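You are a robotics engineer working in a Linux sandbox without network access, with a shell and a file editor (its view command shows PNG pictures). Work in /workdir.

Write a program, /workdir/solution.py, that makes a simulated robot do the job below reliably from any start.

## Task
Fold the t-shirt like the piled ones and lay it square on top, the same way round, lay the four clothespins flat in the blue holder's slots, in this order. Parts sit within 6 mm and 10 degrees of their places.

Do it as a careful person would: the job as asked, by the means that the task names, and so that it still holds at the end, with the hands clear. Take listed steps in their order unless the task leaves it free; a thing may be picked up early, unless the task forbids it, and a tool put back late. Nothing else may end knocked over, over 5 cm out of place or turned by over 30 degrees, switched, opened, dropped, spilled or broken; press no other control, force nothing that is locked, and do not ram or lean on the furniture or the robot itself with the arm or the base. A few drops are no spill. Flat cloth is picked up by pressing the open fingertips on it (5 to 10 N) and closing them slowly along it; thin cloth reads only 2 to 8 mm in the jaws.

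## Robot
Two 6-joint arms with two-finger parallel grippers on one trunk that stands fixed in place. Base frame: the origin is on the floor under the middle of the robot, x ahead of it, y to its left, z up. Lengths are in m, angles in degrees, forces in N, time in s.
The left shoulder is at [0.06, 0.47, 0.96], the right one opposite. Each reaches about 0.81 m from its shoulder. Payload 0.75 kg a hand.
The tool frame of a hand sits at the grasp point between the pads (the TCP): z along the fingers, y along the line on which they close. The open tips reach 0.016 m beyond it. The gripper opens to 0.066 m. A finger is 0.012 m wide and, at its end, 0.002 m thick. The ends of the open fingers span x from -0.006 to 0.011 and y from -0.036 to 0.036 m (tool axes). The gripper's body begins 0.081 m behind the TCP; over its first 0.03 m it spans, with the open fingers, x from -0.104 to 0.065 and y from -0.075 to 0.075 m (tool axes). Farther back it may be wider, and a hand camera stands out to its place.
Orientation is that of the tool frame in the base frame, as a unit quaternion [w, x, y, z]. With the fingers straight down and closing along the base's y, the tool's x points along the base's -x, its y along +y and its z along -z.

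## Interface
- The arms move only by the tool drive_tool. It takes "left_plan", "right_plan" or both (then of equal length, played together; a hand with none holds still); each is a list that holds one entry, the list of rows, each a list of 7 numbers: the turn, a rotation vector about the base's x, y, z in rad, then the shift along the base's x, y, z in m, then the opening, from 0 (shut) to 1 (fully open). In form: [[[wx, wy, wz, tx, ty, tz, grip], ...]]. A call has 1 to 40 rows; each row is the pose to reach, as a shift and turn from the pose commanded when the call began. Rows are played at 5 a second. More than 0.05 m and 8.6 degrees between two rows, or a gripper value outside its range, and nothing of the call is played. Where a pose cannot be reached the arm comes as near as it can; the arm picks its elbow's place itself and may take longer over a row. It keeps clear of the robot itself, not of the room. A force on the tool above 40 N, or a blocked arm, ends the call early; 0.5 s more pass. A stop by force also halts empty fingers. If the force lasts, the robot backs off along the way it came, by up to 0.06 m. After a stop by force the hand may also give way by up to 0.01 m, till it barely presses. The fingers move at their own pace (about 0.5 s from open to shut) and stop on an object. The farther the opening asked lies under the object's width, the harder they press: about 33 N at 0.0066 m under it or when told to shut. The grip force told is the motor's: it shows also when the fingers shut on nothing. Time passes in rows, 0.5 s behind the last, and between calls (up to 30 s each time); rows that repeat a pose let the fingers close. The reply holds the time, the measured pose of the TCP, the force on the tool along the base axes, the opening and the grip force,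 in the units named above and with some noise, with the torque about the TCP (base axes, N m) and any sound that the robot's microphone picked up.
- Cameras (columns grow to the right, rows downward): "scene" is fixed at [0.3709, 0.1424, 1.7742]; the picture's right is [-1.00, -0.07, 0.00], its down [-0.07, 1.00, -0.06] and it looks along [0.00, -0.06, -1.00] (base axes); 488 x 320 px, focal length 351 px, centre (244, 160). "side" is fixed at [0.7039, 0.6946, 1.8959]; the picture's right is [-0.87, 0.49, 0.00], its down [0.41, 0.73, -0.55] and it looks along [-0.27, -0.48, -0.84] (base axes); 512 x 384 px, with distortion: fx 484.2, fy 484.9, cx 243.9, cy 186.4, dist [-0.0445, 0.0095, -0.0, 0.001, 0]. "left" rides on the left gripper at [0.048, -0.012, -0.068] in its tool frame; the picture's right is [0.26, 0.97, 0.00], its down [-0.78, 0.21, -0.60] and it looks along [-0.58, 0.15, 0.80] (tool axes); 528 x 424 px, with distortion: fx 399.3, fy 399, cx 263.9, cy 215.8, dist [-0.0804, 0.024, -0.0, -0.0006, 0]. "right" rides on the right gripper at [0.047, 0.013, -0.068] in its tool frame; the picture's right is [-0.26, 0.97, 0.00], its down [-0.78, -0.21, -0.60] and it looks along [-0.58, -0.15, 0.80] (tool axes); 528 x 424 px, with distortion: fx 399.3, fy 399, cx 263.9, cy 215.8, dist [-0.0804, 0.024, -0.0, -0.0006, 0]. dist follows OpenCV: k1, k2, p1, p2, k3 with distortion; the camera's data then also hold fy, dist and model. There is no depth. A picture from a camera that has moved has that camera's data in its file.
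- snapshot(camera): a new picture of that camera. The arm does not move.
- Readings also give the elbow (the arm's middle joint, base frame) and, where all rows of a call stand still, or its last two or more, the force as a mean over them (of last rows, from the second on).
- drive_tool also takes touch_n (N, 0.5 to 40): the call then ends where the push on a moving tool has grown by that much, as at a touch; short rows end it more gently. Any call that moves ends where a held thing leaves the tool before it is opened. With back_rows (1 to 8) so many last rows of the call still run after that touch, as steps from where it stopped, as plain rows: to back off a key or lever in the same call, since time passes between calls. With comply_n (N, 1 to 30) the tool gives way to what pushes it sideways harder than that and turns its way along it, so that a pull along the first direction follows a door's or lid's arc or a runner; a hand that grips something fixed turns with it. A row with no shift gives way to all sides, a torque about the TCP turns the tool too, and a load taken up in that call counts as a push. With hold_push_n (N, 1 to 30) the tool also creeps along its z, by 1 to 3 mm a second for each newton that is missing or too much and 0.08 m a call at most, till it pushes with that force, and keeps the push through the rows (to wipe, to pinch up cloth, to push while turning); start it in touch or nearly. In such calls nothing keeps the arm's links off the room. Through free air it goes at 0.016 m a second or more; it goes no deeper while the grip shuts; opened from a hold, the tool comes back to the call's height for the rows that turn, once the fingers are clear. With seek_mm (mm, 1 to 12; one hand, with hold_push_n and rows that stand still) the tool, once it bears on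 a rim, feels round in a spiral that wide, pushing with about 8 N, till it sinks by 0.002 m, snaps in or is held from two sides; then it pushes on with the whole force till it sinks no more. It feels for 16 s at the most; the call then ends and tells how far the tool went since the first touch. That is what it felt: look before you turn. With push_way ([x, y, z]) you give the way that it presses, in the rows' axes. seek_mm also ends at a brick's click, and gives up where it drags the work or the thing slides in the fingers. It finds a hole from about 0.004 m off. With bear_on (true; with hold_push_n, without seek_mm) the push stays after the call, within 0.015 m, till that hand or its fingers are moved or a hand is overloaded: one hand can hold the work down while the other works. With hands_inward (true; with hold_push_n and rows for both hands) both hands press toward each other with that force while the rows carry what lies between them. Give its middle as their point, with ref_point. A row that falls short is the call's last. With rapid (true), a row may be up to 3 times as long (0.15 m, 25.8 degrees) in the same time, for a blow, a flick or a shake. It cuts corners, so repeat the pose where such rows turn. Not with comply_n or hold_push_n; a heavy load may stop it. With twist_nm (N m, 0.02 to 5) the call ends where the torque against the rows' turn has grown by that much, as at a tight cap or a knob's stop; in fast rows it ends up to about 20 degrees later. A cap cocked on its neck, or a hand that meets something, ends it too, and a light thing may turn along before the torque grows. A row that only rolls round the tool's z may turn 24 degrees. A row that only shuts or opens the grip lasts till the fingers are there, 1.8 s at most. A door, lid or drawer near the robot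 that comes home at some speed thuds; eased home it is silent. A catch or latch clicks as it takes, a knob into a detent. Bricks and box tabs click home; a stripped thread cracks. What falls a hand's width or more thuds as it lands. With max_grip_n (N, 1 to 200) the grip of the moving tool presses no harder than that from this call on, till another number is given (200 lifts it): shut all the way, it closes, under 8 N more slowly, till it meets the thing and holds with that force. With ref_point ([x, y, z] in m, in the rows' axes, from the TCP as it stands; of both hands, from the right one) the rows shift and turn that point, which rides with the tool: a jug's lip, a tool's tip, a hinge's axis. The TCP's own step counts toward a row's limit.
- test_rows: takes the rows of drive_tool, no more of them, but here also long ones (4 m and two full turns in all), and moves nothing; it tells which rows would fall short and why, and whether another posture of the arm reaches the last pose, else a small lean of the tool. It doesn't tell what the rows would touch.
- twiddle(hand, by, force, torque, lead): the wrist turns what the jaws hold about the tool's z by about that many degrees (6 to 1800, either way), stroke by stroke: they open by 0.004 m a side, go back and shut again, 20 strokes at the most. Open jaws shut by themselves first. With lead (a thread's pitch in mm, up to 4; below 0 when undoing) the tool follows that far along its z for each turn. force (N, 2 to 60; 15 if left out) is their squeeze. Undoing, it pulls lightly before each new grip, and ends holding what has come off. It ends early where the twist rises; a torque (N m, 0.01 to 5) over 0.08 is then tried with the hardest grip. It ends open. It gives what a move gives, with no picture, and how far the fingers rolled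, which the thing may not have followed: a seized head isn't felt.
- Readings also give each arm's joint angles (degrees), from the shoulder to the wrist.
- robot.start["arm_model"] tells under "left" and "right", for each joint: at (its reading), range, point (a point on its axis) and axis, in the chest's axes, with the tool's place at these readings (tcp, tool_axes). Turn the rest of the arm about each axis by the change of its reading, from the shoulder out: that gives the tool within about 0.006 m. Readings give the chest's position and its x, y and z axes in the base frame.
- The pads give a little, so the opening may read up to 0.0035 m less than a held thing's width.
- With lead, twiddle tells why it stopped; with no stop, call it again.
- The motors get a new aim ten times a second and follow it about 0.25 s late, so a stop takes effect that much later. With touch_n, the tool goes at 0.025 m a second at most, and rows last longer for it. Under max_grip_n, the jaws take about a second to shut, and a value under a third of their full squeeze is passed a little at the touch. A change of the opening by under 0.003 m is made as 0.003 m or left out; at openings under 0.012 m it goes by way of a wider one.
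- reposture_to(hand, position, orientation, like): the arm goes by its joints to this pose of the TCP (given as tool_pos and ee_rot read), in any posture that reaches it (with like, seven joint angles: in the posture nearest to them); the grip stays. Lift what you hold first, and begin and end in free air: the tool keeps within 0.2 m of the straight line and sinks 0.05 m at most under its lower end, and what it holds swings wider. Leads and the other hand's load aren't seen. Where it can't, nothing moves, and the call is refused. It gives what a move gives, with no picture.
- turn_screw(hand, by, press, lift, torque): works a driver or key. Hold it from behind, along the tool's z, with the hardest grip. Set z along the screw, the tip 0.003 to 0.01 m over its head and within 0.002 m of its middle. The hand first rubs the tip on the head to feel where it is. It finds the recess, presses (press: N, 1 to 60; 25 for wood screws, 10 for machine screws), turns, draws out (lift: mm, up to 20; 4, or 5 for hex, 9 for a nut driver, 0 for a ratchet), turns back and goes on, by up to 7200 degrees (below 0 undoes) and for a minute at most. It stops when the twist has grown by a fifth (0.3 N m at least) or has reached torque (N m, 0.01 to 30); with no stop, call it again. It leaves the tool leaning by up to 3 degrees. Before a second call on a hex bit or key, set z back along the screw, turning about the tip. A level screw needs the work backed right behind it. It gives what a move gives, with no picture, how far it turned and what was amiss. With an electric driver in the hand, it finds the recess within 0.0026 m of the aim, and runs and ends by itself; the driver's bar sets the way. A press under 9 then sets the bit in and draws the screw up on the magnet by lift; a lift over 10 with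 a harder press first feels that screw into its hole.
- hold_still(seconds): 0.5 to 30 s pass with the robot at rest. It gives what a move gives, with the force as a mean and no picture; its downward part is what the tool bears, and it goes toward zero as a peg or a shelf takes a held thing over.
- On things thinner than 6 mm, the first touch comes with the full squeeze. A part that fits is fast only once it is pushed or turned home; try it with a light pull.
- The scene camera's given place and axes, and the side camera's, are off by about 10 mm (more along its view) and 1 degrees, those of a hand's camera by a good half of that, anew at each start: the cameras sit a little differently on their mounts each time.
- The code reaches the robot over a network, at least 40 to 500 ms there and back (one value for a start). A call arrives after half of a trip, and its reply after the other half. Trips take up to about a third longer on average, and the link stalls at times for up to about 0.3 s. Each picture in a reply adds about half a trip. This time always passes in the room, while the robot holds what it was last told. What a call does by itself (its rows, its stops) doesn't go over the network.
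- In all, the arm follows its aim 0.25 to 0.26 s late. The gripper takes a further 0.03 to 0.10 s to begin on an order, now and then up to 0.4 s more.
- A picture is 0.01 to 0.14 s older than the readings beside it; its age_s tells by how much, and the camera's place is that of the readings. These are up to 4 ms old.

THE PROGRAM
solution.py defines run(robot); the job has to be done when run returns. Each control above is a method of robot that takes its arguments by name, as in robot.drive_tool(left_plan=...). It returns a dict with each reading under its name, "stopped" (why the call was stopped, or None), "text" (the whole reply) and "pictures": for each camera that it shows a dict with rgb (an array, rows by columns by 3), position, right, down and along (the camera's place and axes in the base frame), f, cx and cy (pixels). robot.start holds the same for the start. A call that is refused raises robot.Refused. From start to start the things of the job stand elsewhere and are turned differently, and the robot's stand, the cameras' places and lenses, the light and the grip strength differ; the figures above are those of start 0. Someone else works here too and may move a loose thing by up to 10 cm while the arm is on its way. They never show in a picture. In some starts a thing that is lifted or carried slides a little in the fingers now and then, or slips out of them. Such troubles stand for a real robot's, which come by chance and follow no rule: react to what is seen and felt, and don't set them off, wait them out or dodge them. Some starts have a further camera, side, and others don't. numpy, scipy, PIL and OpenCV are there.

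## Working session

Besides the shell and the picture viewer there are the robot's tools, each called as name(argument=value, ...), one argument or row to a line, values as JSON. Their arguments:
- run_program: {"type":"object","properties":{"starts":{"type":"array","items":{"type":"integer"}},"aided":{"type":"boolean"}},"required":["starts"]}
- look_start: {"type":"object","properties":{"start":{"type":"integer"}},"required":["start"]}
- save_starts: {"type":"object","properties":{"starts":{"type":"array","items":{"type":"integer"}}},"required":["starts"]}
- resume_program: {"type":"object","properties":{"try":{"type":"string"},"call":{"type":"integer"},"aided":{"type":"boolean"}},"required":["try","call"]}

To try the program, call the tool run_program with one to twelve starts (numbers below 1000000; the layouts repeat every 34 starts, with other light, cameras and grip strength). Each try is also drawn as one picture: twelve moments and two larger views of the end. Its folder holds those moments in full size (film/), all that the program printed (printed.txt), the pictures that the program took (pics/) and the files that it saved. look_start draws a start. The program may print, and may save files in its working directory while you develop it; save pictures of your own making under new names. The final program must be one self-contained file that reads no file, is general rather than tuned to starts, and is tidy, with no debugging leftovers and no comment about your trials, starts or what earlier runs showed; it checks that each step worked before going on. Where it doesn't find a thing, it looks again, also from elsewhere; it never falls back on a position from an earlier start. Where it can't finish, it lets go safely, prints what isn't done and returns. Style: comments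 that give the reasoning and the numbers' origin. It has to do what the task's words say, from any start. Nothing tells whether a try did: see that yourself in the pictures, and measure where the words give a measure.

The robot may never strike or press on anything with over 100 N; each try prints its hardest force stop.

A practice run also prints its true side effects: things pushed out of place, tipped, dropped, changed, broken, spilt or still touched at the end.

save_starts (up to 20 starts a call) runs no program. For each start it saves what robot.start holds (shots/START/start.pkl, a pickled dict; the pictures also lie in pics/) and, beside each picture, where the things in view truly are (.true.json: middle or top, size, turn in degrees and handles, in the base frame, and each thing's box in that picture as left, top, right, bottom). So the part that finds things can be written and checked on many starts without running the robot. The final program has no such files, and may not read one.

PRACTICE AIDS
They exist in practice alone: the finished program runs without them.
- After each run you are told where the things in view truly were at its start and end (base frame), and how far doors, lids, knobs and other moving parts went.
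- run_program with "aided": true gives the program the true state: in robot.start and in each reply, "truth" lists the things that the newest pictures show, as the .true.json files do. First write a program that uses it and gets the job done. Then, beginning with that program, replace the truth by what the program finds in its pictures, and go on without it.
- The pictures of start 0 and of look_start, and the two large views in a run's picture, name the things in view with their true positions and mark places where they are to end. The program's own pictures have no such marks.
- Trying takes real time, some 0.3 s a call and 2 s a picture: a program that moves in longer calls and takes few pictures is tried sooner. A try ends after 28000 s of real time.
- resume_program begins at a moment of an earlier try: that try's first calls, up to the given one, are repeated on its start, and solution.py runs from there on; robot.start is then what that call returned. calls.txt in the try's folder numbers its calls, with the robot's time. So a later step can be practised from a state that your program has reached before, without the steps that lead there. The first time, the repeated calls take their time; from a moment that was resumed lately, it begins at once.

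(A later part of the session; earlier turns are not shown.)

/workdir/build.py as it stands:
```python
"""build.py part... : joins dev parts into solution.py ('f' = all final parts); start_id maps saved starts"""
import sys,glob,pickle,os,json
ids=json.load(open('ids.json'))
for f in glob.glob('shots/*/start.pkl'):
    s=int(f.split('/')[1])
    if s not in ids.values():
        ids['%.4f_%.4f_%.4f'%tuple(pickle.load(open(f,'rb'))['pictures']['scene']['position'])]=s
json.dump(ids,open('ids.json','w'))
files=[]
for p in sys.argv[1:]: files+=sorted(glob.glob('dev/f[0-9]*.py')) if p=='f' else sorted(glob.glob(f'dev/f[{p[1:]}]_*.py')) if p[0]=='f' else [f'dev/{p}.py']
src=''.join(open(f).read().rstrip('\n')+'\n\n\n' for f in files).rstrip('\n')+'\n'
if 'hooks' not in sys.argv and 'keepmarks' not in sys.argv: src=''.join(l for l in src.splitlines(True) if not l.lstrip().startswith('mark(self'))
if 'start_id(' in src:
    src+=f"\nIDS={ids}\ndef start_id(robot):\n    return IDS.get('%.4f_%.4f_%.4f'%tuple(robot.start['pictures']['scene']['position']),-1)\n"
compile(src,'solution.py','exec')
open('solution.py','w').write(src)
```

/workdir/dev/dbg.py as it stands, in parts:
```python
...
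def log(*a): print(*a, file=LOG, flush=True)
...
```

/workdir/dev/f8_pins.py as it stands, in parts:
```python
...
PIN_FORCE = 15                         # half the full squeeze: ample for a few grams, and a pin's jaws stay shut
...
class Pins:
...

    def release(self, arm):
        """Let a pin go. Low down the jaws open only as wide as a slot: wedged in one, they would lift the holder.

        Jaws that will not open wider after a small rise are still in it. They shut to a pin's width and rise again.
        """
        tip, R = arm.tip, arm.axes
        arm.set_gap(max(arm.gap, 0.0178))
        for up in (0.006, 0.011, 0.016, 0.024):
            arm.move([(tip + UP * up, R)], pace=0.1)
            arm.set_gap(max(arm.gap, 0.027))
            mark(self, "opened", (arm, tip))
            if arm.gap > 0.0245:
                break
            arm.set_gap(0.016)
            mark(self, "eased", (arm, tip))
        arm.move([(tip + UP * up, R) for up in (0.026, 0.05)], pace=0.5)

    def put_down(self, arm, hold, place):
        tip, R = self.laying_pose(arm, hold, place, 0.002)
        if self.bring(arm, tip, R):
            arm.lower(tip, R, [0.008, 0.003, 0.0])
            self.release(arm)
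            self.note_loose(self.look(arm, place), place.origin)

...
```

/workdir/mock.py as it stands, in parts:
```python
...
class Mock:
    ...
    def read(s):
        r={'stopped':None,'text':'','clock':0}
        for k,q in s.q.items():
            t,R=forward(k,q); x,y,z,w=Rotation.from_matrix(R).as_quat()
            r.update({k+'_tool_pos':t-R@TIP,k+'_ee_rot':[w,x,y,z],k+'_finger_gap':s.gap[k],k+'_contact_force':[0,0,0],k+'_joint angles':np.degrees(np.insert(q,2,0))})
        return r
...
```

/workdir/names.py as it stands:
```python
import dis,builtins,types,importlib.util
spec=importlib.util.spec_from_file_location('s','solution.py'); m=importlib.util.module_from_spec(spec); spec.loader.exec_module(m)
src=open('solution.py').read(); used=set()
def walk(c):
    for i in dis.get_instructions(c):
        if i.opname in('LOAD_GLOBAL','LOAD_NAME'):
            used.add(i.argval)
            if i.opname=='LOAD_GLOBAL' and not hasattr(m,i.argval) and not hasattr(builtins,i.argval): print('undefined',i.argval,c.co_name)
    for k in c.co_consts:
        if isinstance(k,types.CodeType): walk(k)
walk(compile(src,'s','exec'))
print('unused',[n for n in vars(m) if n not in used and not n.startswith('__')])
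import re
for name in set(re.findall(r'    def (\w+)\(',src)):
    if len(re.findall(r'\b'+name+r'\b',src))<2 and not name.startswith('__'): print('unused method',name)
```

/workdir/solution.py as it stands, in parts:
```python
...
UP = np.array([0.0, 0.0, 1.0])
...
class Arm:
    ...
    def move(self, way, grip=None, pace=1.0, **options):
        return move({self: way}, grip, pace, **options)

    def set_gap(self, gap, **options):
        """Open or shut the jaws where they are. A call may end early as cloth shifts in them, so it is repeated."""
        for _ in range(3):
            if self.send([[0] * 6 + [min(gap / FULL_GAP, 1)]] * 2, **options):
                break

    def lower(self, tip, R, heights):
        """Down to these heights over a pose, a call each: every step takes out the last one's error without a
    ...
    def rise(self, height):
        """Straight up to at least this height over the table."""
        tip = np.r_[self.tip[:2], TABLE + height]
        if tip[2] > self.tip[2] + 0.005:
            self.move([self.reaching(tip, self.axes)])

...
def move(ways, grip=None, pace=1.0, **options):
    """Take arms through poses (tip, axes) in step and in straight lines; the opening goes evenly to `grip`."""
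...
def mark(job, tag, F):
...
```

```bash
cd /workdir; for s in 3 17 15 5013; do echo == $s; grep -E "offsets|opened|eased|^pick|sink |^holder|done" runs/050_start$s/log.txt | head -40; done
```

```text
== 3
offsets [ 0.99  0.41 -0.51 -3.53  1.26 -2.37] [1.4 2.9 0.3]
holder (0.2, -3.2, 0.3) 4 [] true []
pick right [ 0.26  -0.211] (0.8, 0, False) 0.0137
  sink 10 [ 0.8  0.6 -0.9] [-2.8 -1.4  1.4] 0.0137
  sink 4 [ 0.9 -0.1  0.1] [0.3 0.8 1.3] 0.0137
  sink 1 [-0.2 -0.2  0.1] [-0.2  1.2  0.7] 0.0137
   opened 0.0171 z 11.1 20.9 [-1.1  0.  -1.4] 0.1 148.3 None
   eased 0.0144 z 11.1 21.2 [-0.1 -0.3  0. ] 1.3 149.8 None
   opened 0.0171 z 11.1 20.7 [ 3.5  1.7 -0.6] 0.2 156.9 None
   eased 0.0148 z 11.1 20.9 [ 2.9  1.7 -0.2] 1.3 158.3 None
   opened 0.0163 z 11.1 27.5 [-0.6  1.  -2.6] 0.0 165.6 None
   eased 0.0141 z 11.1 27.9 [-0.7  0.6 -0.2] 17.9 167.1 None
   opened 0.0156 z 11.1 32.7 [ 1.2 -0.1 -2.7] 0.0 174.6 None
   eased 0.0156 z 11.1 32.7 [ 1.9  0.5 -1.5] 0.0 175.8 None
  done put_in_slot 0.0156 [-0.1 -0.9 -4.2]
== 17
offsets [-0.02 -0.76  0.51  1.02  1.52 -1.02] [ 7.6 -3.6 -2.7]
holder (1.9, 3.1, 0.1) 4 [] true []
pick right [ 0.393 -0.199] (-1.1, 0, False) 0.0138
  sink 10 [-1.  -0.3  1.1] [-2.2 -2.2  1. ] 0.0138
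  sink 4 [-0.5  1.6  1.1] [-0.9  1.6  4.1] 0.0138
  sink 1 [-0.2  1.2  1.2] [-2.1  0.4  8.7] 0.0138
  sink 10 [-0.4  0.6 -1.3] [-1.8 -1.7  2.3] 0.0138
  sink 4 [ 0.5  0.9 -0.7] [0.6 1.  1.3] 0.0138
  sink 1 [1.  0.6 1.4] [ 1.2  0.9 10.5] 0.0138
  sink 10 [ 0.4  0.6 -0.3] [1.  0.3 2.4] 0.0138
  sink 4 [-1.  -0.4  0. ] [2.2 0.3 1. ] 0.0138
  sink 1 [-0.6 -0.2  0.5] [-2.5 -2.   2.5] 0.0138
   opened 0.0267 z 16.5 24.7 [ 2.1  1.8 -2.2] 0.0 164.7 None
  done put_in_slot 0.0267 [-1.3  0.  -3.1]
holder (2.6, 2.0, 0.5) 3 [] true [(-2.2, 47.6, 1.0, 14, 0)]
pick right [ 0.258 -0.15 ] (-3.8, 0, False) 0.0136
  sink 10 [ 0.3  1.  -0.6] [-1.3 -1.9  0.6] 0.0136
  sink 4 [-1.4  0.5  0.2] [0.5 1.7 1.7] 0.0136
  sink 1 [-0.3 -1.4 -0.7] [-2.7 -0.8  1.1] 0.0136
   opened 0.0276 z 15.3 23.1 [-0.2 -1.5 -3.1] 0.1 196.8 None
  done put_in_slot 0.0276 [ 0.1  0.  -2.3]
holder (2.4, 2.5, 0.2) 2 [] true [(-0.0, 16.1, -1.0, 14, 0), (-2.0, 49.6, 1.0, 14, 0)]
pick right [ 0.327 -0.051] (1.6, 0, False) 0.0138
  sink 10 [-0.8 -1.4 -0.2] [-2.3 -2.   1.4] 0.0138
  sink 4 [-1.2  0.   0.6] [-2.3 -2.3  0.6] 0.0138
  sink 1 [1.5 1.8 0.8] [-1.8 -0.3  2. ] 0.0138
   opened 0.0267 z 16.8 24.8 [ 0.  -0.5 -2.7] 0.1 233.1 None
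  done put_in_slot 0.0267 [-0.5 -0.6 -3.3]
holder (3.2, 2.6, 0.2) 1 [] true [(1.0, -16.2, 0.0, 14, 0), (0.7, 14.0, -1.0, 14, 0), (-2.2, 47.6, 0.0, 14, 0)]
pick right [ 0.258 -0.033] (1.0, 0, False) 0.0138
  sink 10 [-0.1 -1.   0.1] [-2.2 -0.3  1.4] 0.0138
  sink 4 [ 1.2 -0.4  1.4] [-2.  -2.1  1.4] 0.0138
  sink 1 [ 0.2 -0.9  1.2] [ 1.1 -0.2  1.3] 0.0138
   opened 0.0269 z 17.2 24.4 [ 1.3  0.3 -2. ] 0.1 268.7 None
  done put_in_slot 0.0269 [-1.2 -0.1 -1.9]
holder (2.8, 1.8, 0.2) 0 [] true [(1.1, -15.3, 1.0, 14, 0), (-0.9, -48.3, -1.0, 14, 0), (-0.2, 15.1, -1.0, 14, 0), (-2.1, 48.6, 1.0, 14, 0)]
== 15
offsets [-1.56 -1.28 -0.13  4.79 -0.82 -2.96] [-7.6 -3.  -8.3]
holder (0.3, 2.3, -0.2) 4 [] true []
pick right [ 0.393 -0.045] (1.8, 0, False) 0.0138
  sink 10 [-0.3 -1.1 -1.1] [-3.6 -1.7  1.1] 0.0138
  sink 4 [-0.4  0.8 -0.1] [0.3 0.3 1.3] 0.0138
  sink 1 [ 0.6 -0.5  0.4] [1.  1.2 1.8] 0.0138
   opened 0.0177 z 16.4 27.2 [-1.8 -0.6  0.2] 0.1 138.9 None
   eased 0.0143 z 16.4 27.7 [-1.1 -0.5  2.7] 1.7 140.3 None
   opened 0.0179 z 16.4 25.8 [4. 2. 0.] 0.1 147.3 None
   eased 0.0146 z 16.4 25.9 [1.6 0.6 2.5] 1.9 148.7 None
   opened 0.0174 z 16.4 32.7 [ 0.3  0.5 -1.4] 0.0 155.8 None
   eased 0.0146 z 16.4 33.5 [-0.5 -0.2  1.6] 0.6 157.0 None
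   opened 0.0164 z 16.4 37.2 [ 3.6  1.7 -1.6] 0.1 164.4 None
   eased 0.0138 z 16.4 37.7 [2.1 1.5 0.8] 24.1 166.3 None
  done put_in_slot 0.0135 [-0.3 -1.  -4.5]
== 5013
offsets [-1.49 -1.02 -0.7   4.65 -0.45 -2.24] [-9.3 -3.3 -8.5]
holder (0.3, -0.5, -0.4) 4 [] true []
pick right [ 0.393 -0.045] (3.1, 0, False) 0.0139
  sink 10 [-0.2  0.8  0.2] [ 1.3 -0.5  1.6] 0.0139
  sink 4 [ 0.7  1.  -0.3] [-4.5 -2.8  1.4] 0.0139
  sink 1 [ 0.  -1.  -1.2] [1.6 0.8 0.4] 0.0139
   opened 0.0271 z 14.8 21.5 [-1.8 -1.1 -2.6] 0.0 153.3 None
  done put_in_slot 0.0271 [-0.8 -0.2 -1.7]
holder (0.1, 0.5, -0.4) 3 [] true [(0.8, -50.6, 0.0, 14, 0)]
pick right [ 0.436 -0.048] (1.8, 0, False) 0.0139
  sink 10 [-1.   1.3  0.3] [0.7 0.1 1. ] 0.0139
  sink 4 [-0.2 -1.4 -0.7] [1.  0.2 0.6] 0.0139
  sink 1 [-1.4  0.   0.4] [-3.6 -3.   0.9] 0.0139
   opened 0.0267 z 16.4 20.7 [ 1.5  0.  -1.4] 0.0 189.2 None
  done put_in_slot 0.0267 [-0.5 -0.7 -2.2]
holder (0.4, -0.2, -0.3) 2 [] true [(0.8, -50.6, 0.0, 14, 0), (-2.1, -16.6, 0.0, 14, 0)]
pick left [0.527 0.02 ] (1.0, 10, False) 0.0139
   opened 0.0267 z 10.3 11.9 [ 3.7 -4.  -2.4] 0.1 230.4 None
  done put_down 0.066 [ 0.3  1.  -0.4]
holder (0.1, -0.1, -0.4) 2 [] true [(0.8, -50.6, 0.0, 14, 0), (-2.1, -16.6, 0.0, 14, 0)]
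pick right [ 0.473 -0.005] (0.7, 9, False) 0.0139
  sink 10 [-2.3  0.8 -0.9] [ 0.7 -0.7  0.9] 0.0139
  sink 4 [ 0.  -2.2 -0.7] [-1.7 -0.4  1. ] 0.0139
  sink 1 [ 1.   1.  -0.2] [0.1 0.2 1.3] 0.0139
   opened 0.0267 z 15.8 20.4 [ 0.7  0.5 -1.5] 0.1 269.7 None
  done put_in_slot 0.0267 [-0.1  0.  -1.5]
holder (0.3, 0.7, -0.4) 1 [] true [(0.8, -50.6, 0.0, 14, 0), (-2.1, -16.6, 0.0, 14, 0), (1.2, 16.5, 0.0, 14, 0)]
pick right [0.343 0.062] (0.6, 7, False) 0.0139
  sink 10 [ 0.2  0.1 -0.2] [-3.2 -4.   1.6] 0.0139
  sink 4 [1.8 0.2 1.5] [-1.2 -2.2  2. ] 0.0139
  sink 1 [-0.9  0.3 -0.3] [-2.8 -2.6  2.7] 0.0139
   opened 0.0267 z 15.7 20.2 [ 1.5  1.5 -0.7] 0.0 306.6 None
  done put_in_slot 0.0267 [-0.2 -0.6 -2.4]
holder (-0.0, 0.2, -0.2) 0 [] true [(-2.1, 46.3, -1.0, 14, 0), (0.8, -50.6, 0.0, 14, 0), (-2.1, -16.6, 0.0, 14, 0), (0.2, 16.3, 1.0, 14, 0)]
```

```bash
cd /workdir; python3 - <<'E'
p='dev/f8_pins.py'
s=open(p).read()
a=s.index('    def release(self, arm):'); b=s.index('    def put_down(')
s=s[:a]+'''    def release(self, arm):
        """Let a pin go. Low down the jaws open only as wide as a slot, and wider after a small rise.

        Jaws that stay narrow are wedged in the slot, and the holder hangs on them. They set it down, shut on the pin
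        to come free of the ribs, and let it go from higher up.
        """
        tip, R, wedged = arm.tip, arm.axes, False
        arm.set_gap(max(arm.gap, 0.0178))
        for up in (0.006, 0.005, 0.009, 0.014, 0.022):
            arm.move([(tip + UP * up, R)], pace=0.1)
            arm.set_gap(max(arm.gap, 0.027))
            mark(self, "opened", (arm, tip))
            if arm.gap > 0.0245:
                break
            wedged = True
            arm.lower(tip, R, [0.003, 0.0])
            arm.set_gap(0, max_grip_n=PIN_FORCE)
            mark(self, "eased", (arm, tip))
        arm.move([(tip + UP * up, R) for up in (0.026, 0.05)], pace=0.5)
        if wedged:                     # the fingertips were reckoned 2 mm over the ribs, but were 2 mm or more under
            arm.shift = arm.shift - UP * 0.004

'''+s[b:]
open(p,'w').write(s)
E
python3 build.py f && cp solution.py old/final051.py && python3 names.py; awk 'length>120' solution.py | head; python3 build.py f dbg hooks y9
```

```text
unused ['run']
```

run_program(
  starts=[3,12,20,30,15,5],
  aided=true,
)

```text
start 3: the program ran to its end; ended at 494 s after 197 calls; force stops 0; side effects: ps holder is still touched; ps pin1 is still touched; picture: runs/051_start3/film.png
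truly, at the start (base frame, m): orange t-shirt middle [0.529, 0.22, 0.742], its own corners (two of the hem, then the upper outer ends) [[0.301, 0.049, 0.742], [0.294, 0.382, 0.742], [0.639, 0.475, 0.743], [0.649, -0.03, 0.743]], the middle of its top edge [0.732, 0.224, 0.742], 100% lying open; blue holder middle [0.382, -0.278, 0.746], turned -179.0 degrees; clothespin middle [0.299, -0.152, 0.748], turned 86.0 degrees; clothespin middle [0.26, -0.214, 0.748], turned 98.0 degrees; clothespin middle [0.332, -0.046, 0.748], turned -66.0 degrees; clothespin middle [0.418, -0.129, 0.748], turned 59.0 degrees; folded orange t-shirt middle [0.617, -0.207, 0.771], turned -73.0 degrees; folded orange t-shirt middle [0.627, -0.196, 0.75], turned -76.0 degrees
truly, at the end (base frame, m): orange t-shirt middle [0.529, 0.22, 0.742], its own corners (two of the hem, then the upper outer ends) [[0.301, 0.049, 0.742], [0.294, 0.382, 0.742], [0.639, 0.475, 0.743], [0.649, -0.03, 0.743]], the middle of its top edge [0.732, 0.224, 0.742], 100% lying open; blue holder middle [0.318, -0.535, 1.042], turned 89.0 degrees; clothespin middle [0.299, -0.152, 0.748], turned 86.0 degrees; clothespin middle [0.321, -0.485, 1.04], turned 1.0 degrees; clothespin middle [0.332, -0.046, 0.748], turned -66.0 degrees; clothespin middle [0.418, -0.129, 0.748], turned 59.0 degrees; mustard pot middle [0.347, 0.579, 0.757], turned 90.0 degrees; pepper pot middle [0.307, 0.634, 0.768], turned 90.0 degrees; salt pot middle [0.382, 0.634, 0.768], turned 90.0 degrees; egg spoon middle [0.345, 0.685, 0.748], turned -88.0 degrees; egg spoon middle [0.345, 0.734, 0.748], turned -92.0 degrees
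The clothespins are not done: the holder was not found

start 12: the program ran to its end; ended at 292 s after 164 calls; force stops 0; side effects: none; picture: runs/051_start12/film.png
truly, at the start (base frame, m): orange t-shirt middle [0.534, 0.217, 0.742], its own corners (two of the hem, then the upper outer ends) [[0.306, 0.047, 0.742], [0.3, 0.379, 0.742], [0.645, 0.471, 0.743], [0.653, -0.033, 0.743]], the middle of its top edge [0.737, 0.221, 0.742], 100% lying open; blue holder middle [0.361, -0.315, 0.746], turned -164.0 degrees; clothespin middle [0.279, -0.071, 0.748], turned 82.0 degrees; clothespin middle [0.326, -0.051, 0.748], turned -90.0 degrees; clothespin middle [0.407, -0.035, 0.748], turned 102.0 degrees; clothespin middle [0.358, -0.17, 0.748], turned -82.0 degrees; folded orange t-shirt middle [0.627, -0.218, 0.771], turned -80.0 degrees; folded orange t-shirt middle [0.638, -0.206, 0.75], turned -82.0 degrees
truly, at the end (base frame, m): orange t-shirt middle [0.534, 0.217, 0.742], its own corners (two of the hem, then the upper outer ends) [[0.306, 0.047, 0.742], [0.3, 0.379, 0.742], [0.645, 0.471, 0.743], [0.653, -0.033, 0.743]], the middle of its top edge [0.737, 0.221, 0.742], 100% lying open; blue holder middle [0.362, -0.316, 0.746], turned -164.0 degrees; clothespin middle [0.345, -0.321, 0.754], turned 109.0 degrees; clothespin middle [0.377, -0.311, 0.754], turned -76.0 degrees; clothespin middle [0.408, -0.302, 0.754], turned 105.0 degrees; clothespin middle [0.317, -0.329, 0.754], turned -74.0 degrees; mustard pot middle [0.347, 0.579, 0.757], turned 90.0 degrees; breakfast tray middle [0.547, 0.783, 0.751], turned -90.0 degrees

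start 20: the program ran to its end; ended at 269 s after 164 calls; force stops 0; side effects: none; picture: runs/051_start20/film.png
truly, at the start (base frame, m): orange t-shirt middle [0.504, 0.249, 0.742], its own corners (two of the hem, then the upper outer ends) [[0.267, 0.091, 0.742], [0.278, 0.423, 0.742], [0.627, 0.497, 0.743], [0.61, -0.007, 0.743]], the middle of its top edge [0.707, 0.242, 0.742], 100% lying open; blue holder middle [0.377, -0.292, 0.746], turned 170.0 degrees; clothespin middle [0.29, -0.132, 0.748], turned 73.0 degrees; clothespin middle [0.353, -0.052, 0.748], turned -90.0 degrees; clothespin middle [0.44, -0.036, 0.748], turned -56.0 degrees; clothespin middle [0.533, -0.085, 0.748], turned 155.0 degrees; folded orange t-shirt middle [0.587, -0.249, 0.771], turned -89.0 degrees; folded orange t-shirt middle [0.597, -0.245, 0.75], turned -91.0 degrees
truly, at the end (base frame, m): orange t-shirt middle [0.504, 0.249, 0.742], its own corners (two of the hem, then the upper outer ends) [[0.267, 0.091, 0.742], [0.278, 0.423, 0.742], [0.627, 0.497, 0.743], [0.61, -0.007, 0.743]], the middle of its top edge [0.707, 0.242, 0.742], 100% lying open; blue holder middle [0.381, -0.293, 0.746], turned 172.0 degrees; clothespin middle [0.331, -0.286, 0.754], turned 84.0 degrees; clothespin middle [0.363, -0.289, 0.754], turned -101.0 degrees; clothespin middle [0.428, -0.298, 0.754], turned -98.0 degrees; clothespin middle [0.396, -0.293, 0.754], turned -99.0 degrees; mustard pot middle [0.347, 0.579, 0.757], turned 90.0 degrees; pepper pot middle [0.307, 0.634, 0.768], turned 90.0 degrees; salt pot middle [0.382, 0.634, 0.768], turned 90.0 degrees; egg spoon middle [0.344, 0.686, 0.748], turned -88.0 degrees; egg spoon middle [0.344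, 0.734, 0.748], turned -92.0 degrees; egg cup middle [0.309, 0.797, 0.758], turned 90.0 degrees; egg cup middle [0.381, 0.797, 0.758], turned 90.0 degrees; folded orange t-shirt middle [0.587, -0.249, 0.771], turned -89.0 degrees; breakfast tray middle [0.547, 0.784, 0.751], turned -90.0 degrees

start 30: the program ran to its end; ended at 225 s after 158 calls; force stops 0; side effects: none; picture: runs/051_start30/film.png
truly, at the start (base frame, m): orange t-shirt middle [0.497, 0.295, 0.742], its own corners (two of the hem, then the upper outer ends) [[0.271, 0.121, 0.742], [0.26, 0.454, 0.742], [0.603, 0.552, 0.743], [0.621, 0.047, 0.743]], the middle of its top edge [0.7, 0.303, 0.742], 100% lying open; blue holder middle [0.283, -0.248, 0.746], turned 13.0 degrees; clothespin middle [0.373, -0.021, 0.748], turned 61.0 degrees; clothespin middle [0.281, -0.11, 0.748], turned -83.0 degrees; clothespin middle [0.265, -0.026, 0.748], turned 180.0 degrees; clothespin middle [0.377, -0.097, 0.748], turned 11.0 degrees; folded orange t-shirt middle [0.59, -0.137, 0.771], turned -105.0 degrees; folded orange t-shirt middle [0.599, -0.137, 0.75], turned -108.0 degrees
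truly, at the end (base frame, m): orange t-shirt middle [0.497, 0.295, 0.742], its own corners (two of the hem, then the upper outer ends) [[0.271, 0.121, 0.742], [0.26, 0.454, 0.742], [0.603, 0.552, 0.743], [0.621, 0.047, 0.743]], the middle of its top edge [0.7, 0.303, 0.742], 100% lying open; blue holder middle [0.294, -0.243, 0.746], turned 13.0 degrees; clothespin middle [0.308, -0.239, 0.754], turned 102.0 degrees; clothespin middle [0.245, -0.255, 0.754], turned -77.0 degrees; clothespin middle [0.339, -0.233, 0.754], turned -77.0 degrees; clothespin middle [0.276, -0.248, 0.754], turned 104.0 degrees; mustard pot middle [0.297, 0.629, 0.757], turned 90.0 degrees

start 15: the program ran to its end; ended at 478 s after 193 calls; force stops 0; side effects: ps holder is still touched; ps pin1 is still touched; picture: runs/051_start15/film.png
truly, at the start (base frame, m): orange t-shirt middle [0.549, 0.295, 0.742], its own corners (two of the hem, then the upper outer ends) [[0.315, 0.132, 0.742], [0.32, 0.465, 0.742], [0.667, 0.546, 0.743], [0.66, 0.041, 0.743]], the middle of its top edge [0.752, 0.292, 0.742], 100% lying open; blue holder middle [0.437, -0.204, 0.746], turned -100.0 degrees; clothespin middle [0.342, 0.063, 0.748], turned 102.0 degrees; clothespin middle [0.394, -0.045, 0.748], turned 105.0 degrees; clothespin middle [0.437, -0.048, 0.748], turned 88.0 degrees; clothespin middle [0.527, 0.018, 0.748], turned -104.0 degrees; folded orange t-shirt middle [0.699, -0.095, 0.771], turned -96.0 degrees; folded orange t-shirt middle [0.709, -0.098, 0.75], turned -99.0 degrees
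truly, at the end (base frame, m): orange t-shirt middle [0.546, 0.291, 0.742], its own corners (two of the hem, then the upper outer ends) [[0.316, 0.126, 0.743], [0.314, 0.458, 0.742], [0.661, 0.543, 0.743], [0.661, 0.04, 0.742]], the middle of its top edge [0.748, 0.291, 0.742], 100% lying open; blue holder middle [0.32, -0.437, 1.038], turned -89.0 degrees; clothespin middle [0.342, 0.063, 0.748], turned 102.0 degrees; clothespin middle [0.324, -0.487, 1.037], turned 1.0 degrees; clothespin middle [0.437, -0.048, 0.748], turned 88.0 degrees; clothespin middle [0.527, 0.018, 0.748], turned -104.0 degrees; mustard pot middle [0.397, 0.679, 0.757], turned 90.0 degrees; pepper pot middle [0.357, 0.734, 0.768], turned 90.0 degrees; salt pot middle [0.432, 0.734, 0.768], turned 90.0 degrees; egg spoon middle [0.395, 0.785, 0.748], turned -88.0 degrees; egg spoon middle [0.395, 0.834, 0.748], turned -92.0 degrees
The clothespins are not done: the holder was not found

start 5: the program ran to its end; ended at 367 s after 189 calls; force stops 0; side effects: none; picture: runs/051_start5/film.png
truly, at the start (base frame, m): orange t-shirt middle [0.527, 0.249, 0.742], its own corners (two of the hem, then the upper outer ends) [[0.328, 0.045, 0.742], [0.27, 0.373, 0.742], [0.596, 0.518, 0.743], [0.684, 0.02, 0.743]], the middle of its top edge [0.727, 0.284, 0.742], 100% lying open; blue holder middle [0.29, -0.233, 0.746], turned -84.0 degrees; clothespin middle [0.252, -0.077, 0.748], turned 89.0 degrees; clothespin middle [0.294, -0.081, 0.748], turned -91.0 degrees; clothespin middle [0.455, -0.009, 0.748], turned 78.0 degrees; clothespin middle [0.369, 0.004, 0.748], turned -123.0 degrees; folded orange t-shirt middle [0.587, -0.187, 0.771], turned -95.0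 degrees; folded orange t-shirt middle [0.597, -0.189, 0.75], turned -98.0 degrees
truly, at the end (base frame, m): orange t-shirt middle [0.527, 0.249, 0.742], its own corners (two of the hem, then the upper outer ends) [[0.328, 0.045, 0.742], [0.27, 0.373, 0.742], [0.596, 0.518, 0.743], [0.684, 0.02, 0.743]], the middle of its top edge [0.727, 0.284, 0.742], 100% lying open; blue holder middle [0.293, -0.238, 0.746], turned -83.0 degrees; clothespin middle [0.289, -0.191, 0.754], turned 6.0 degrees; clothespin middle [0.296, -0.254, 0.754], turned -173.0 degrees; clothespin middle [0.301, -0.285, 0.754], turned 6.0 degrees; clothespin middle [0.292, -0.222, 0.754], turned -173.0 degrees; mustard pot middle [0.297, 0.629, 0.757], turned 90.0 degrees; salt pot middle [0.332, 0.684, 0.768], turned 90.0 degrees; pepper pot middle [0.257, 0.684, 0.768], turned 90.0 degrees; egg spoon middle [0.295, 0.735, 0.748], turned -88.0 degrees; egg spoon middle [0.295, 0.784, 0.748], turned -92.0 degrees
```

```bash
cd /workdir; for s in 3 15 20 12 5 30; do echo == $s; grep -E "offsets|opened|eased|^pick|sink 1 |^holder|done" runs/051_start$s/log.txt | head -18; done; ls runs/051_start3/film runs/051_start3/pics | head -60; grep -n "drive_tool" runs/051_start3/calls.txt | sed -n 55,100p | cut -c1-200
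```

```text
== 3
offsets [ 1.12  0.28  0.27 -3.64  0.71 -2.33] [4.4 3.1 1.9]
holder (-0.1, -2.1, 0.6) 4 [] true []
pick right [ 0.263 -0.212] (0.9, 0, False) 0.0137
  sink 1 [ 0.5 -0.4  0.1] [-1.5 -2.5  1.5] 0.0137
   opened 0.0156 z 11.1 18.1 [ 0.7  0.7 -3.5] 0.0 148.8 None
   eased 0.0137 z 11.1 12.5 [-2.1 -2.2  1. ] 14.4 152.4 None
   opened 0.016 z 11.1 13.8 [ 1.4  1.8 -5.1] 0.1 159.7 None
   eased 0.0137 z 11.1 11.8 [-0.3  0.2  8. ] 13.7 163.2 None
   opened 0.016 z 11.1 21.2 [-0.6  0.6 -4.3] 0.2 170.8 None
   eased 0.0137 z 11.1 12.0 [-3.8 -3.   6. ] 13.8 174.1 None
   opened 0.016 z 11.1 23.0 [ 2.   1.1 -3.6] 0.1 181.8 None
   eased 0.0137 z 11.1 12.0 [-1.5  0.6  5.4] 14.2 185.6 None
   opened 0.0156 z 11.1 33.5 [ 0.3  1.  -4.2] 0.0 193.7 None
   eased 0.0137 z 11.1 12.0 [-5.8 -1.9  9.3] 15.1 197.2 None
  done put_in_slot 0.0137 [ 0.   0.  -3.6]
== 15
offsets [-1.53 -0.93 -0.12  4.93 -1.17 -2.9 ] [-7.7 -4.2 -4.1]
holder (0.6, 1.9, -0.1) 4 [] true []
pick right [ 0.393 -0.043] (1.1, 0, False) 0.0135
  sink 1 [1.8 0.8 1. ] [ 0.8 -1.3  3.3] 0.0135
   opened 0.0159 z 17.0 19.6 [-0.2 -0.3 -2.9] 0.2 139.3 None
   eased 0.0138 z 17.0 19.5 [-2.  -0.1  0.6] 12.7 142.7 None
   opened 0.0161 z 17.0 20.3 [ 2.1  1.7 -3.2] 0.1 149.7 None
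   eased 0.0138 z 17.0 18.1 [-3.4 -2.9  0.5] 16.4 153.2 None
   opened 0.0161 z 17.0 23.6 [ 3.4  2.3 -4.3] 0.1 160.6 None
   eased 0.0138 z 17.0 17.9 [0.3 0.5 1.8] 12.9 163.9 None
   opened 0.0161 z 17.0 29.5 [ 0.   0.6 -4.5] 0.2 171.5 None
   eased 0.0138 z 17.0 18.1 [-4.4 -0.9  2.9] 12.7 174.8 None
   opened 0.0159 z 17.0 37.1 [ 0.6  1.8 -3.5] 0.0 182.8 None
   eased 0.0138 z 17.0 17.9 [-2.7 -2.2  2.6] 13.4 186.2 None
  done put_in_slot 0.0138 [-1.2 -0.1 -4.4]
== 20
offsets [-0.72 -0.5  -0.    3.09  1.29  3.23] [ 3.7 -2.6 -2.2]
holder (-0.3, -1.7, -0.6) 4 [] true []
pick right [ 0.291 -0.132] (-3.0, 0, False) 0.0137
  sink 1 [-0.9  0.8 -0.7] [-2.9 -1.1  2.2] 0.0137
   opened 0.0165 z 8.3 14.0 [-0.4  0.7 -4.1] 0.1 133.4 None
   eased 0.0137 z 8.3 9.1 [-0.6 -1.   3.5] 14.8 137.0 None
   opened 0.0196 z 8.3 13.9 [ 1.7  1.4 -0.5] 0.0 144.2 None
   eased 0.0137 z 8.3 12.3 [ 0.6  2.2 13.9] 14.3 147.9 None
   opened 0.0266 z 8.3 13.3 [0.5 1.1 0.2] 0.1 150.7 None
  done put_in_slot 0.0266 [-0.7 -0.4 -1.9]
holder (0.8, -1.3, 0.0) 3 [] true [(1.1, -51.5, 2.0, 14, 0)]
pick right [ 0.353 -0.052] (2.2, 0, False) 0.0137
  sink 1 [ 1.1 -0.1  0.2] [-3.4 -2.4  5.4] 0.0134
   opened 0.0274 z 9.2 12.9 [ 3.2  1.6 -2.2] 0.0 181.0 None
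  done put_in_slot 0.0274 [-1.   0.7 -2.4]
holder (-0.2, -1.9, 0.3) 2 [] true [(1.0, -50.3, 2.0, 14, 0), (-1.6, -17.4, -2.0, 14, 0)]
pick right [ 0.532 -0.084] (1.0, 4, False) 0.0137
  sink 1 [-0.1  0.9  0.1] [-2.8 -1.8  1.3] 0.0134
== 12
offsets [-0.55 -0.39 -0.18  2.27 -0.83  3.61] [-5.3 -3.3 -3.8]
holder (-1.3, -0.7, -0.5) 4 [] true []
pick right [ 0.36  -0.169] (2.1, 0, False) 0.0135
  sink 1 [ 0.1 -1.5  0.1] [-2.3 -1.6  1.2] 0.0135
   opened 0.0267 z 11.1 18.2 [ 2.2  2.8 -1. ] 0.1 141.1 None
  done put_in_slot 0.0267 [-1.   0.4 -2.1]
holder (-1.1, -1.6, -0.4) 3 [] true [(0.8, -48.1, -1.0, 14, 0)]
pick right [ 0.28 -0.07] (-1.1, 0, False) 0.0139
  sink 1 [-0.  -0.4 -0.5] [2.  0.1 1.2] 0.0135
   opened 0.0172 z 10.5 17.4 [ 2.4  0.4 -2. ] 0.0 179.6 None
   eased 0.0139 z 10.5 11.1 [1.3 0.3 4.8] 12.8 183.4 None
   opened 0.0185 z 10.5 15.0 [ 0.2  0.4 -3.2] 0.1 191.0 None
   eased 0.0139 z 10.5 11.8 [-3.7 -0.3  4.3] 13.8 195.3 None
   opened 0.0267 z 10.5 17.9 [ 1.8  1.2 -1.9] 0.0 198.4 None
  done put_in_slot 0.0267 [-1.2  0.  -2.3]
holder (-0.3, -0.7, -0.7) 2 [] true [(0.1, -17.7, 3.0, 14, 0), (0.1, -46.8, 0.0, 14, 0)]
pick right [ 0.325 -0.05 ] (0.1, 0, False) 0.0139
  sink 1 [-1.   0.7  0. ] [-0.9  0.2  1.6] 0.0139
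== 5
offsets [ 0.83  0.43 -0.77 -3.13 -0.13 -3.43] [-5.7  1.  -0.2]
holder (0.7, -0.2, -0.5) 4 [] true []
   opened 0.027 z 1.0 3.6 [ 1.2  1.7 -3.3] 0.1 170.9 None
pick right [ 0.295 -0.082] None 0.027
holder (-0.6, 0.6, -0.3) 4 [] true []
pick right [ 0.252 -0.076] (-3.2, 1, False) 0.0137
  sink 1 [-1.2 -0.5 -0.2] [-1.3 -0.6  1.2] 0.0137
   opened 0.0169 z 8.8 15.4 [-0.5  1.1 -3.2] 0.0 215.5 None
   eased 0.0137 z 8.8 10.0 [-2.7 -3.   4.7] 14.3 219.7 None
   opened 0.0176 z 8.8 12.0 [-0.2  0.3 -2.7] 0.0 227.3 None
   eased 0.0137 z 8.8 10.2 [0.6 0.3 8.1] 13.9 231.4 None
   opened 0.0266 z 8.8 15.1 [ 1.4  2.4 -2.5] 0.2 234.7 None
  done put_in_slot 0.0266 [ 0.   0.2 -2.3]
holder (0.8, -0.9, -1.0) 3 [] true [(1.5, 45.2, -1.0, 14, 0)]
pick right [0.368 0.004] (-0.8, 0, False) 0.0137
  sink 1 [-0.2 -0.2  0.4] [1.2 1.4 1. ] 0.0137
   opened 0.0266 z 9.4 16.5 [-1.3 -0.2 -1.9] 0.1 269.8 None
  done put_in_slot 0.0266 [ 0.3 -0.7 -3.1]
== 30
offsets [ 0.58  0.26 -0.97 -2.36  0.53  2.3 ] [-5.5  1.6 -2.4]
holder (0.5, 5.0, -0.4) 4 [] true []
pick right [ 0.282 -0.099] (-1.4, 0, False) 0.0139
  sink 1 [-1.7 -1.1 -0.2] [-3.3 -2.2  3.8] 0.0139
   opened 0.0165 z 15.8 21.7 [ 0.3 -0.2  0.4] 0.0 117.7 None
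   eased 0.0139 z 15.8 16.5 [-1.  -2.   6.5] 15.4 120.6 None
   opened 0.0267 z 15.8 20.8 [-0.5 -1.4  1.7] 0.0 123.2 None
  done put_in_slot 0.0267 [-0.4  0.2 -2.5]
holder (0.9, 5.4, -0.6) 3 [] true [(-1.0, 49.7, -1.0, 14, 0)]
pick right [ 0.379 -0.093] (0.7, 0, False) 0.0136
  sink 1 [ 0.  -0.2  0.5] [-2.5 -1.4  1.1] 0.0136
   opened 0.0267 z 16.5 22.5 [ 0.8 -1.   0.2] 0.1 152.5 None
  done put_in_slot 0.0267 [-1.2  0.2 -3. ]
holder (0.9, 4.8, -0.7) 2 [] true [(-1.0, 49.7, -1.0, 14, 0), (0.7, 19.4, 1.0, 14, 0)]
pick right [ 0.375 -0.014] (-0.4, 0, False) 0.0136
  sink 1 [-0.4  0.7 -0.9] [-3.3 -2.1  0.9] 0.0136
   opened 0.0267 z 15.1 21.1 [ 0.  -1.9 -2.4] 0.0 179.0 None
  done put_in_slot 0.0267 [-1.4  0.3 -2.9]
runs/051_start3/film:
00_0s.png
01_18s.png
02_47s.png
03_73s.png
04_99s.png
05_128s.png
06_151s.png
07_194s.png
08_251s.png
09_327s.png
10_408s.png
11_494s.png

runs/051_start3/pics:
000_left.json
000_left.png
000_right.json
000_right.png
000_scene.json
000_scene.png
000_side.json
000_side.png
004_scene.json
004_scene.png
007_right.json
007_right.png
009_right.json
009_right.png
012_right.json
012_right.png
014_right.json
014_right.png
017_right.json
017_right.png
022_left.json
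022_left.png
025_left.json
025_left.png
027_left.json
027_left.png
030_left.json
030_left.png
032_left.json
032_left.png
035_left.json
035_left.png
041_right.json
041_right.png
044_right.json
044_right.png
046_right.json
046_right.png
049_right.json
049_right.png
052_right.json
052_right.png
055_right.json
055_right.png
057_right.json
77:77 152.4 s drive_tool
78:78 153.7 s drive_tool
79:79 159.7 s drive_tool
80:80 160.8 s drive_tool
81:81 161.8 s drive_tool
82:82 163.2 s drive_tool
83:83 164.7 s drive_tool
84:84 170.8 s drive_tool
85:85 171.8 s drive_tool
86:86 172.9 s drive_tool
87:87 174.1 s drive_tool
88:88 175.8 s drive_tool
89:89 181.8 s drive_tool
90:90 182.9 s drive_tool
91:91 183.9 s drive_tool
92:92 185.6 s drive_tool
93:93 187.6 s drive_tool
94:94 193.7 s drive_tool
95:95 194.7 s drive_tool
96:96 195.7 s drive_tool
97:97 197.2 s drive_tool
98:98 198.9 s drive_tool
99:99 200.1 s drive_tool
100:100 202.4 s drive_tool
102:102 205.1 s drive_tool
103:103 210.2 s drive_tool
105:105 216.9 s drive_tool
107:107 221.8 s drive_tool
109:109 226.4 s drive_tool
111:111 231.2 s drive_tool
113:113 238.4 s drive_tool
115:115 242.8 s drive_tool
117:117 251.5 s drive_tool
119:119 259.3 s drive_tool
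121:121 263.9 s drive_tool
123:123 270.6 s drive_tool
125:125 273.7 s drive_tool
126:126 278.1 s drive_tool
128:128 283.5 s drive_tool
130:130 289.2 s drive_tool
132:132 293.8 s drive_tool
134:134 298.8 s drive_tool
136:136 306.1 s drive_tool
138:138 310.6 s drive_tool
140:140 319.3 s drive_tool
142:142 326.6 s drive_tool
```

```bash
cd /workdir; python3 - <<'E'
import glob,re,numpy as np
rows=[]
for f in sorted(glob.glob('runs/0[34]*/log.txt')):
    L=open(f).read().splitlines(); cur=[]
    for l in L:
        m=re.match(r'\s+sink (\d+) \[(.*?)\] \[(.*?)\]',l)
        if m:
            h=int(m[1]); e=[float(x) for x in m[2].split()]; F=[float(x) for x in m[3].split()]
            if h==10: cur=[]; rows.append((f,cur))
            cur.append((h,e[2],F[2]))
print(len(rows))
ok=[c for f,c in rows if len(c)==3 and c[-1][2]<=7 and c[-1][0]==1]
for i in range(3):
    a=np.array([c[i] for c in ok]); print(a[0,0],'dz',np.percentile(a[:,1],[1,10,50,90,99]).round(1),'F',np.percentile(a[:,2],[1,10,50,90,97,99,100]).round(1))
for f,c in rows:
    if c[-1][2]>4: print(f[5:20],c)
E
grep -n "^PIN\b\|^PIN =\|SLOT\|HOLDER" dev/f5_find.py | head -20
```

```text
371
10.0 dz [-1.9 -1.1 -0.1  0.7  1.4] F [0.1 0.5 1.2 1.9 2.3 2.5 3.1]
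4.0 dz [-1.8 -0.6  0.2  1.2  2.1] F [0.1 0.8 1.4 2.2 3.3 3.4 4.8]
1.0 dz [-1.4 -0.9  0.   1.   2.2] F [0.4 0.7 1.5 3.1 6.4 6.8 7. ]
036_start0/log. [(10, -0.3, 1.9), (4, 3.0, 5.2), (0, 4.6, 12.4)]
036_start0/log. [(10, -1.3, 0.5), (4, 0.6, 2.0), (0, 4.2, 9.5)]
036_start0/log. [(10, -0.6, 0.6), (4, 1.9, 2.7), (0, 2.9, 5.3)]
036_start12/log [(10, -0.1, 1.3), (4, 2.9, 5.5), (0, 6.0, 14.4)]
036_start12/log [(10, -1.7, 0.5), (4, 0.9, 3.3), (0, 0.3, 4.4)]
036_start12/log [(10, -0.5, 1.0), (4, 3.2, 5.8), (0, 4.6, 13.5)]
036_start12/log [(10, -1.5, 1.3), (4, 0.9, 0.1), (0, 4.5, 9.3)]
036_start12/log [(10, -0.2, 0.5), (4, 1.2, 1.8), (0, 4.4, 12.8)]
036_start12/log [(10, -0.9, 1.9), (4, 0.8, 2.2), (0, 4.1, 10.9)]
036_start12/log [(10, -0.3, 1.3), (4, 0.3, 3.2), (0, 3.8, 10.7)]
036_start14/log [(10, 0.3, 1.5), (4, 2.7, 6.8), (0, 3.1, 13.5)]
036_start14/log [(10, 0.7, 0.9), (4, 1.1, 0.5), (0, 1.1, 5.5)]
036_start14/log [(10, -0.8, 0.8), (4, 2.6, 3.5), (0, 6.3, 12.3)]
036_start14/log [(10, 0.3, -0.9), (4, -0.3, 2.6), (0, 2.6, 12.3)]
036_start17/log [(10, 0.4, 1.7), (4, 0.8, 3.4), (0, 1.7, 12.7)]
036_start17/log [(10, -0.5, 1.6), (4, 1.5, 5.6), (0, 1.5, 12.2)]
036_start2/log. [(10, 1.4, 0.8), (4, 0.9, 3.2), (0, 1.9, 5.6)]
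036_start25/log [(10, -0.0, 2.0), (4, 1.8, 8.5)]
036_start25/log [(10, -1.4, 0.7), (4, 1.5, 5.8), (0, 1.2, 9.6)]
036_start3/log. [(10, 0.7, 1.0), (4, 1.6, 3.3), (0, 3.6, 9.3)]
036_start3/log. [(10, -1.5, 1.7), (4, 2.1, 4.7), (0, 3.0, 13.6)]
036_start3/log. [(10, -0.8, 1.8), (4, 0.4, 3.0), (0, 2.3, 13.6)]
036_start33/log [(10, -0.0, 1.3), (4, 0.0, 2.0), (0, 2.4, 8.7)]
036_start33/log [(10, 0.1, 1.5), (4, 0.1, 2.0), (0, 3.0, 10.6)]
036_start33/log [(10, -0.4, 1.4), (4, 1.5, 5.2), (0, -0.3, 8.7)]
036_start7/log. [(10, -0.3, 1.5), (4, 1.6, 3.1), (0, 3.1, 10.7)]
036_start7/log. [(10, 0.2, 2.0), (4, 0.0, 1.0), (0, 0.6, 4.2)]
036_start7/log. [(10, -1.4, 1.2), (4, 2.1, 9.1)]
036_start7/log. [(10, -0.3, 0.7), (4, 2.3, 6.9), (0, 4.2, 13.9)]
036_start7/log. [(10, 0.2, -1.5), (4, 1.5, 2.4), (0, 3.2, 11.9)]
036_start8/log. [(10, 0.7, 0.9), (4, 0.1, 3.6), (0, 1.3, 8.6)]
036_start8/log. [(10, 0.6, 1.6), (4, 1.2, 7.2)]
036_start8/log. [(10, -0.8, 1.7), (4, 1.4, 3.0), (0, 4.3, 12.1)]
037_start1/log. [(10, 0.3, 1.9), (4, 1.5, 3.6), (1, 2.7, 7.3)]
037_start1/log. [(10, -0.2, 1.4), (4, 2.4, 5.9), (1, 4.7, 15.5)]
037_start1/log. [(10, -1.3, 1.4), (4, 1.0, 2.6), (1, 2.0, 9.7)]
037_start1/log. [(10, -0.7, 4.0), (4, 2.1, 4.3), (1, 4.7, 12.2)]
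037_start1/log. [(10, -0.9, 0.9), (4, 1.6, 5.3), (1, 1.7, 8.7)]
037_start1/log. [(10, 0.6, 1.2), (4, 1.5, 6.5), (1, 3.5, 14.9)]
037_start1/log. [(10, -0.9, 1.7), (4, 1.1, 2.9), (1, 3.5, 11.8)]
037_start1/log. [(10, -0.5, 1.2), (4, 0.7, 4.3), (1, 3.5, 11.2)]
037_start1/log. [(10, -0.2, 1.1), (4, 0.9, 4.0), (1, 3.5, 9.5)]
037_start1/log. [(10, -0.7, 1.0), (4, 0.4, 3.4), (1, 3.2, 10.4)]
037_start10/log [(10, 0.3, 1.6), (4, 1.1, 8.6)]
037_start10/log [(10, 0.2, 1.7), (4, 0.9, 8.0)]
037_start10/log [(10, -0.1, 0.4), (4, 1.2, 4.0), (1, 1.5, 13.6)]
037_start10/log [(10, -0.6, 1.8), (4, 1.3, 3.6), (1, 0.8, 9.6)]
037_start12/log [(10, -0.9, 1.0), (4, 2.2, 8.3)]
037_start12/log [(10, 0.1, 2.5), (4, 1.3, 3.0), (1, 1.6, 7.2)]
037_start12/log [(10, -0.0, 1.6), (4, 2.0, 6.8), (1, 3.7, 14.2)]
037_start12/log [(10, -0.5, 1.4), (4, 0.8, 2.7), (1, 3.7, 13.2)]
037_start12/log [(10, -0.9, 1.3), (4, 0.8, 3.8), (1, 0.3, 9.1)]
037_start12/log [(10, -0.8, 0.6), (4, 3.4, 9.0)]
037_start12/log [(10, -1.6, 1.3), (4, 3.5, 8.2)]
037_start12/log [(10, -0.1, 1.5), (4, 3.0, 6.4), (1, 3.1, 11.5)]
037_start18/log [(10, 0.3, 0.4), (4, 2.9, 5.4), (1, 1.9, 11.2)]
037_start18/log [(10, -0.1, 1.1), (4, 2.6, 3.8), (1, 3.4, 11.9)]
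037_start18/log [(10, -0.2, 1.2), (4, 0.7, 3.3), (1, 3.5, 9.9)]
037_start18/log [(10, 0.4, 1.0), (4, 0.8, 4.7), (1, 2.8, 10.9)]
037_start18/log [(10, 0.0, 1.1), (4, 1.2, 1.0), (1, 2.4, 7.8)]
037_start18/log [(10, 0.2, 1.2), (4, 2.7, 4.2), (1, 4.4, 13.1)]
037_start20/log [(10, -0.1, 0.4), (4, -0.1, 1.3), (1, -0.6, 5.4)]
037_start25/log [(10, -0.1, 1.4), (4, 2.1, 7.7)]
037_start25/log [(10, -0.2, 1.5), (4, 2.0, 9.5)]
037_start25/log [(10, 0.5, 0.7), (4, 1.8, 7.5)]
037_start25/log [(10, -0.8, 1.8), (4, 2.0, 6.9), (1, 1.7, 10.8)]
037_start25/log [(10, -1.1, 1.2), (4, 1.2, 1.5), (1, 1.2, 6.6)]
037_start30/log [(10, -0.3, 1.1), (4, 2.3, 8.0)]
037_start30/log [(10, -0.1, 0.9), (4, 2.5, 8.8)]
037_start30/log [(10, 0.0, 0.8), (4, 2.2, 10.8)]
037_start30/log [(10, -0.5, 0.6), (4, 0.9, 4.3), (1, 2.3, 11.5)]
037_start6/log. [(10, -0.3, 1.5), (4, 1.2, 8.6)]
037_start6/log. [(10, -0.6, 1.6), (4, 1.3, 8.1)]
037_start6/log. [(10, 0.1, 1.5), (4, 1.4, 6.4), (1, 2.2, 11.3)]
037_start6/log. [(10, -0.3, 1.9), (4, 0.4, 2.4), (1, 1.9, 10.2)]
037_start6/log. [(10, -0.5, 1.2), (4, 0.5, 1.9), (1, 2.1, 10.8)]
037_start6/log. [(10, -0.4, 0.6), (4, 1.2, 2.7), (1, 1.4, 6.5)]
037_start8/log. [(10, -0.3, 2.2), (4, 0.8, 7.6)]
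037_start8/log. [(10, 0.8, 1.1), (4, 0.7, 5.6), (1, 1.5, 10.6)]
037_start8/log. [(10, 1.3, 0.8), (4, 0.8, 2.3), (1, 1.2, 7.5)]
037_start8/log. [(10, -0.4, 1.5), (4, 0.0, 1.5), (1, 1.3, 6.1)]
038_start71/log [(10, 0.2, 1.2), (4, 1.8, 3.3), (1, 1.6, 4.7)]
038_start75/log [(10, 0.1, 2.2), (4, 1.1, 3.7), (1, 1.8, 7.4)]
038_start75/log [(10, 0.3, 1.6), (4, 0.1, 1.3), (1, 2.1, 7.0)]
038_start75/log [(10, 0.8, 1.4), (4, 1.1, 2.7), (1, 2.7, 6.8)]
038_start75/log [(10, -0.3, 0.9), (4, 0.7, 3.5), (1, 3.2, 9.8)]
038_start75/log [(10, -1.0, 0.1), (4, 0.5, 2.0), (1, 3.1, 8.2)]
038_start76/log [(10, -0.7, 0.2), (4, -0.4, 1.6), (1, 1.6, 8.6)]
038_start76/log [(10, -0.2, 1.6), (4, -0.1, 1.6), (1, 1.8, 7.0)]
038_start80/log [(10, -0.5, 1.3), (4, 2.6, 6.0), (1, 0.1, 8.6)]
038_start80/log [(10, -0.5, 1.0), (4, 0.3, 5.2), (1, 0.4, 8.3)]
038_start80/log [(10, -1.1, 1.4), (4, 0.3, 1.0), (1, 0.5, 4.2)]
038_start87/log [(10, 1.1, 0.4), (4, 2.3, 4.2), (1, 1.3, 7.9)]
038_start87/log [(10, 0.9, -1.3), (4, 2.3, 5.6), (1, 3.7, 12.1)]
038_start87/log [(10, 0.6, 1.6), (4, 1.7, 2.3), (1, 3.6, 10.8)]
041_start45/log [(10, -0.3, 0.9), (4, 1.5, 3.3), (1, 3.9, 6.6)]
041_start60/log [(10, 1.0, 2.7), (4, 4.4, 11.7)]
041_start60/log [(10, -1.0, 0.6), (4, 4.4, 10.4)]
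041_start60/log [(10, -1.0, 2.5), (4, 3.4, 8.8)]
041_start60/log [(10, -0.4, 1.2), (4, 1.0, 2.6), (1, 3.0, 10.8)]
041_start60/log [(10, 1.0, 3.8), (4, 4.9, 11.7)]
041_start63/log [(10, 0.1, 1.7), (4, 1.2, 3.3), (1, 0.7, 4.4)]
041_start87/log [(10, -0.9, 0.4), (4, -0.2, 1.5), (1, 0.4, 5.3)]
041_start87/log [(10, -1.1, 1.5), (4, 2.2, 3.0), (1, 2.2, 6.4)]
041_start87/log [(10, 1.7, 1.6), (4, 0.2, 2.4), (1, 1.6, 7.5)]
5:PIN, PIN_TOP = box(0.084, 0.016), 0.016
6:HOLDER, HOLDER_TOP = box(0.132, 0.106), 0.013
7:SLOT_PITCH, SLOT_FLOOR = 0.032, 0.006       # a slot leaves a pin 3 mm of play on every side
99:    if frame := locate(pictures, "holder", HOLDER, 0.008, range(-90, 90, 6), 1.1, 0.004):
100:        return fit_outline(pictures, "holder", frame, HOLDER, [0.001, HOLDER_TOP])
104:    return [holder.shifted(SLOT_PITCH * k, 0, 90) for k in (-1.5, -0.5, 0.5, 1.5)]
```

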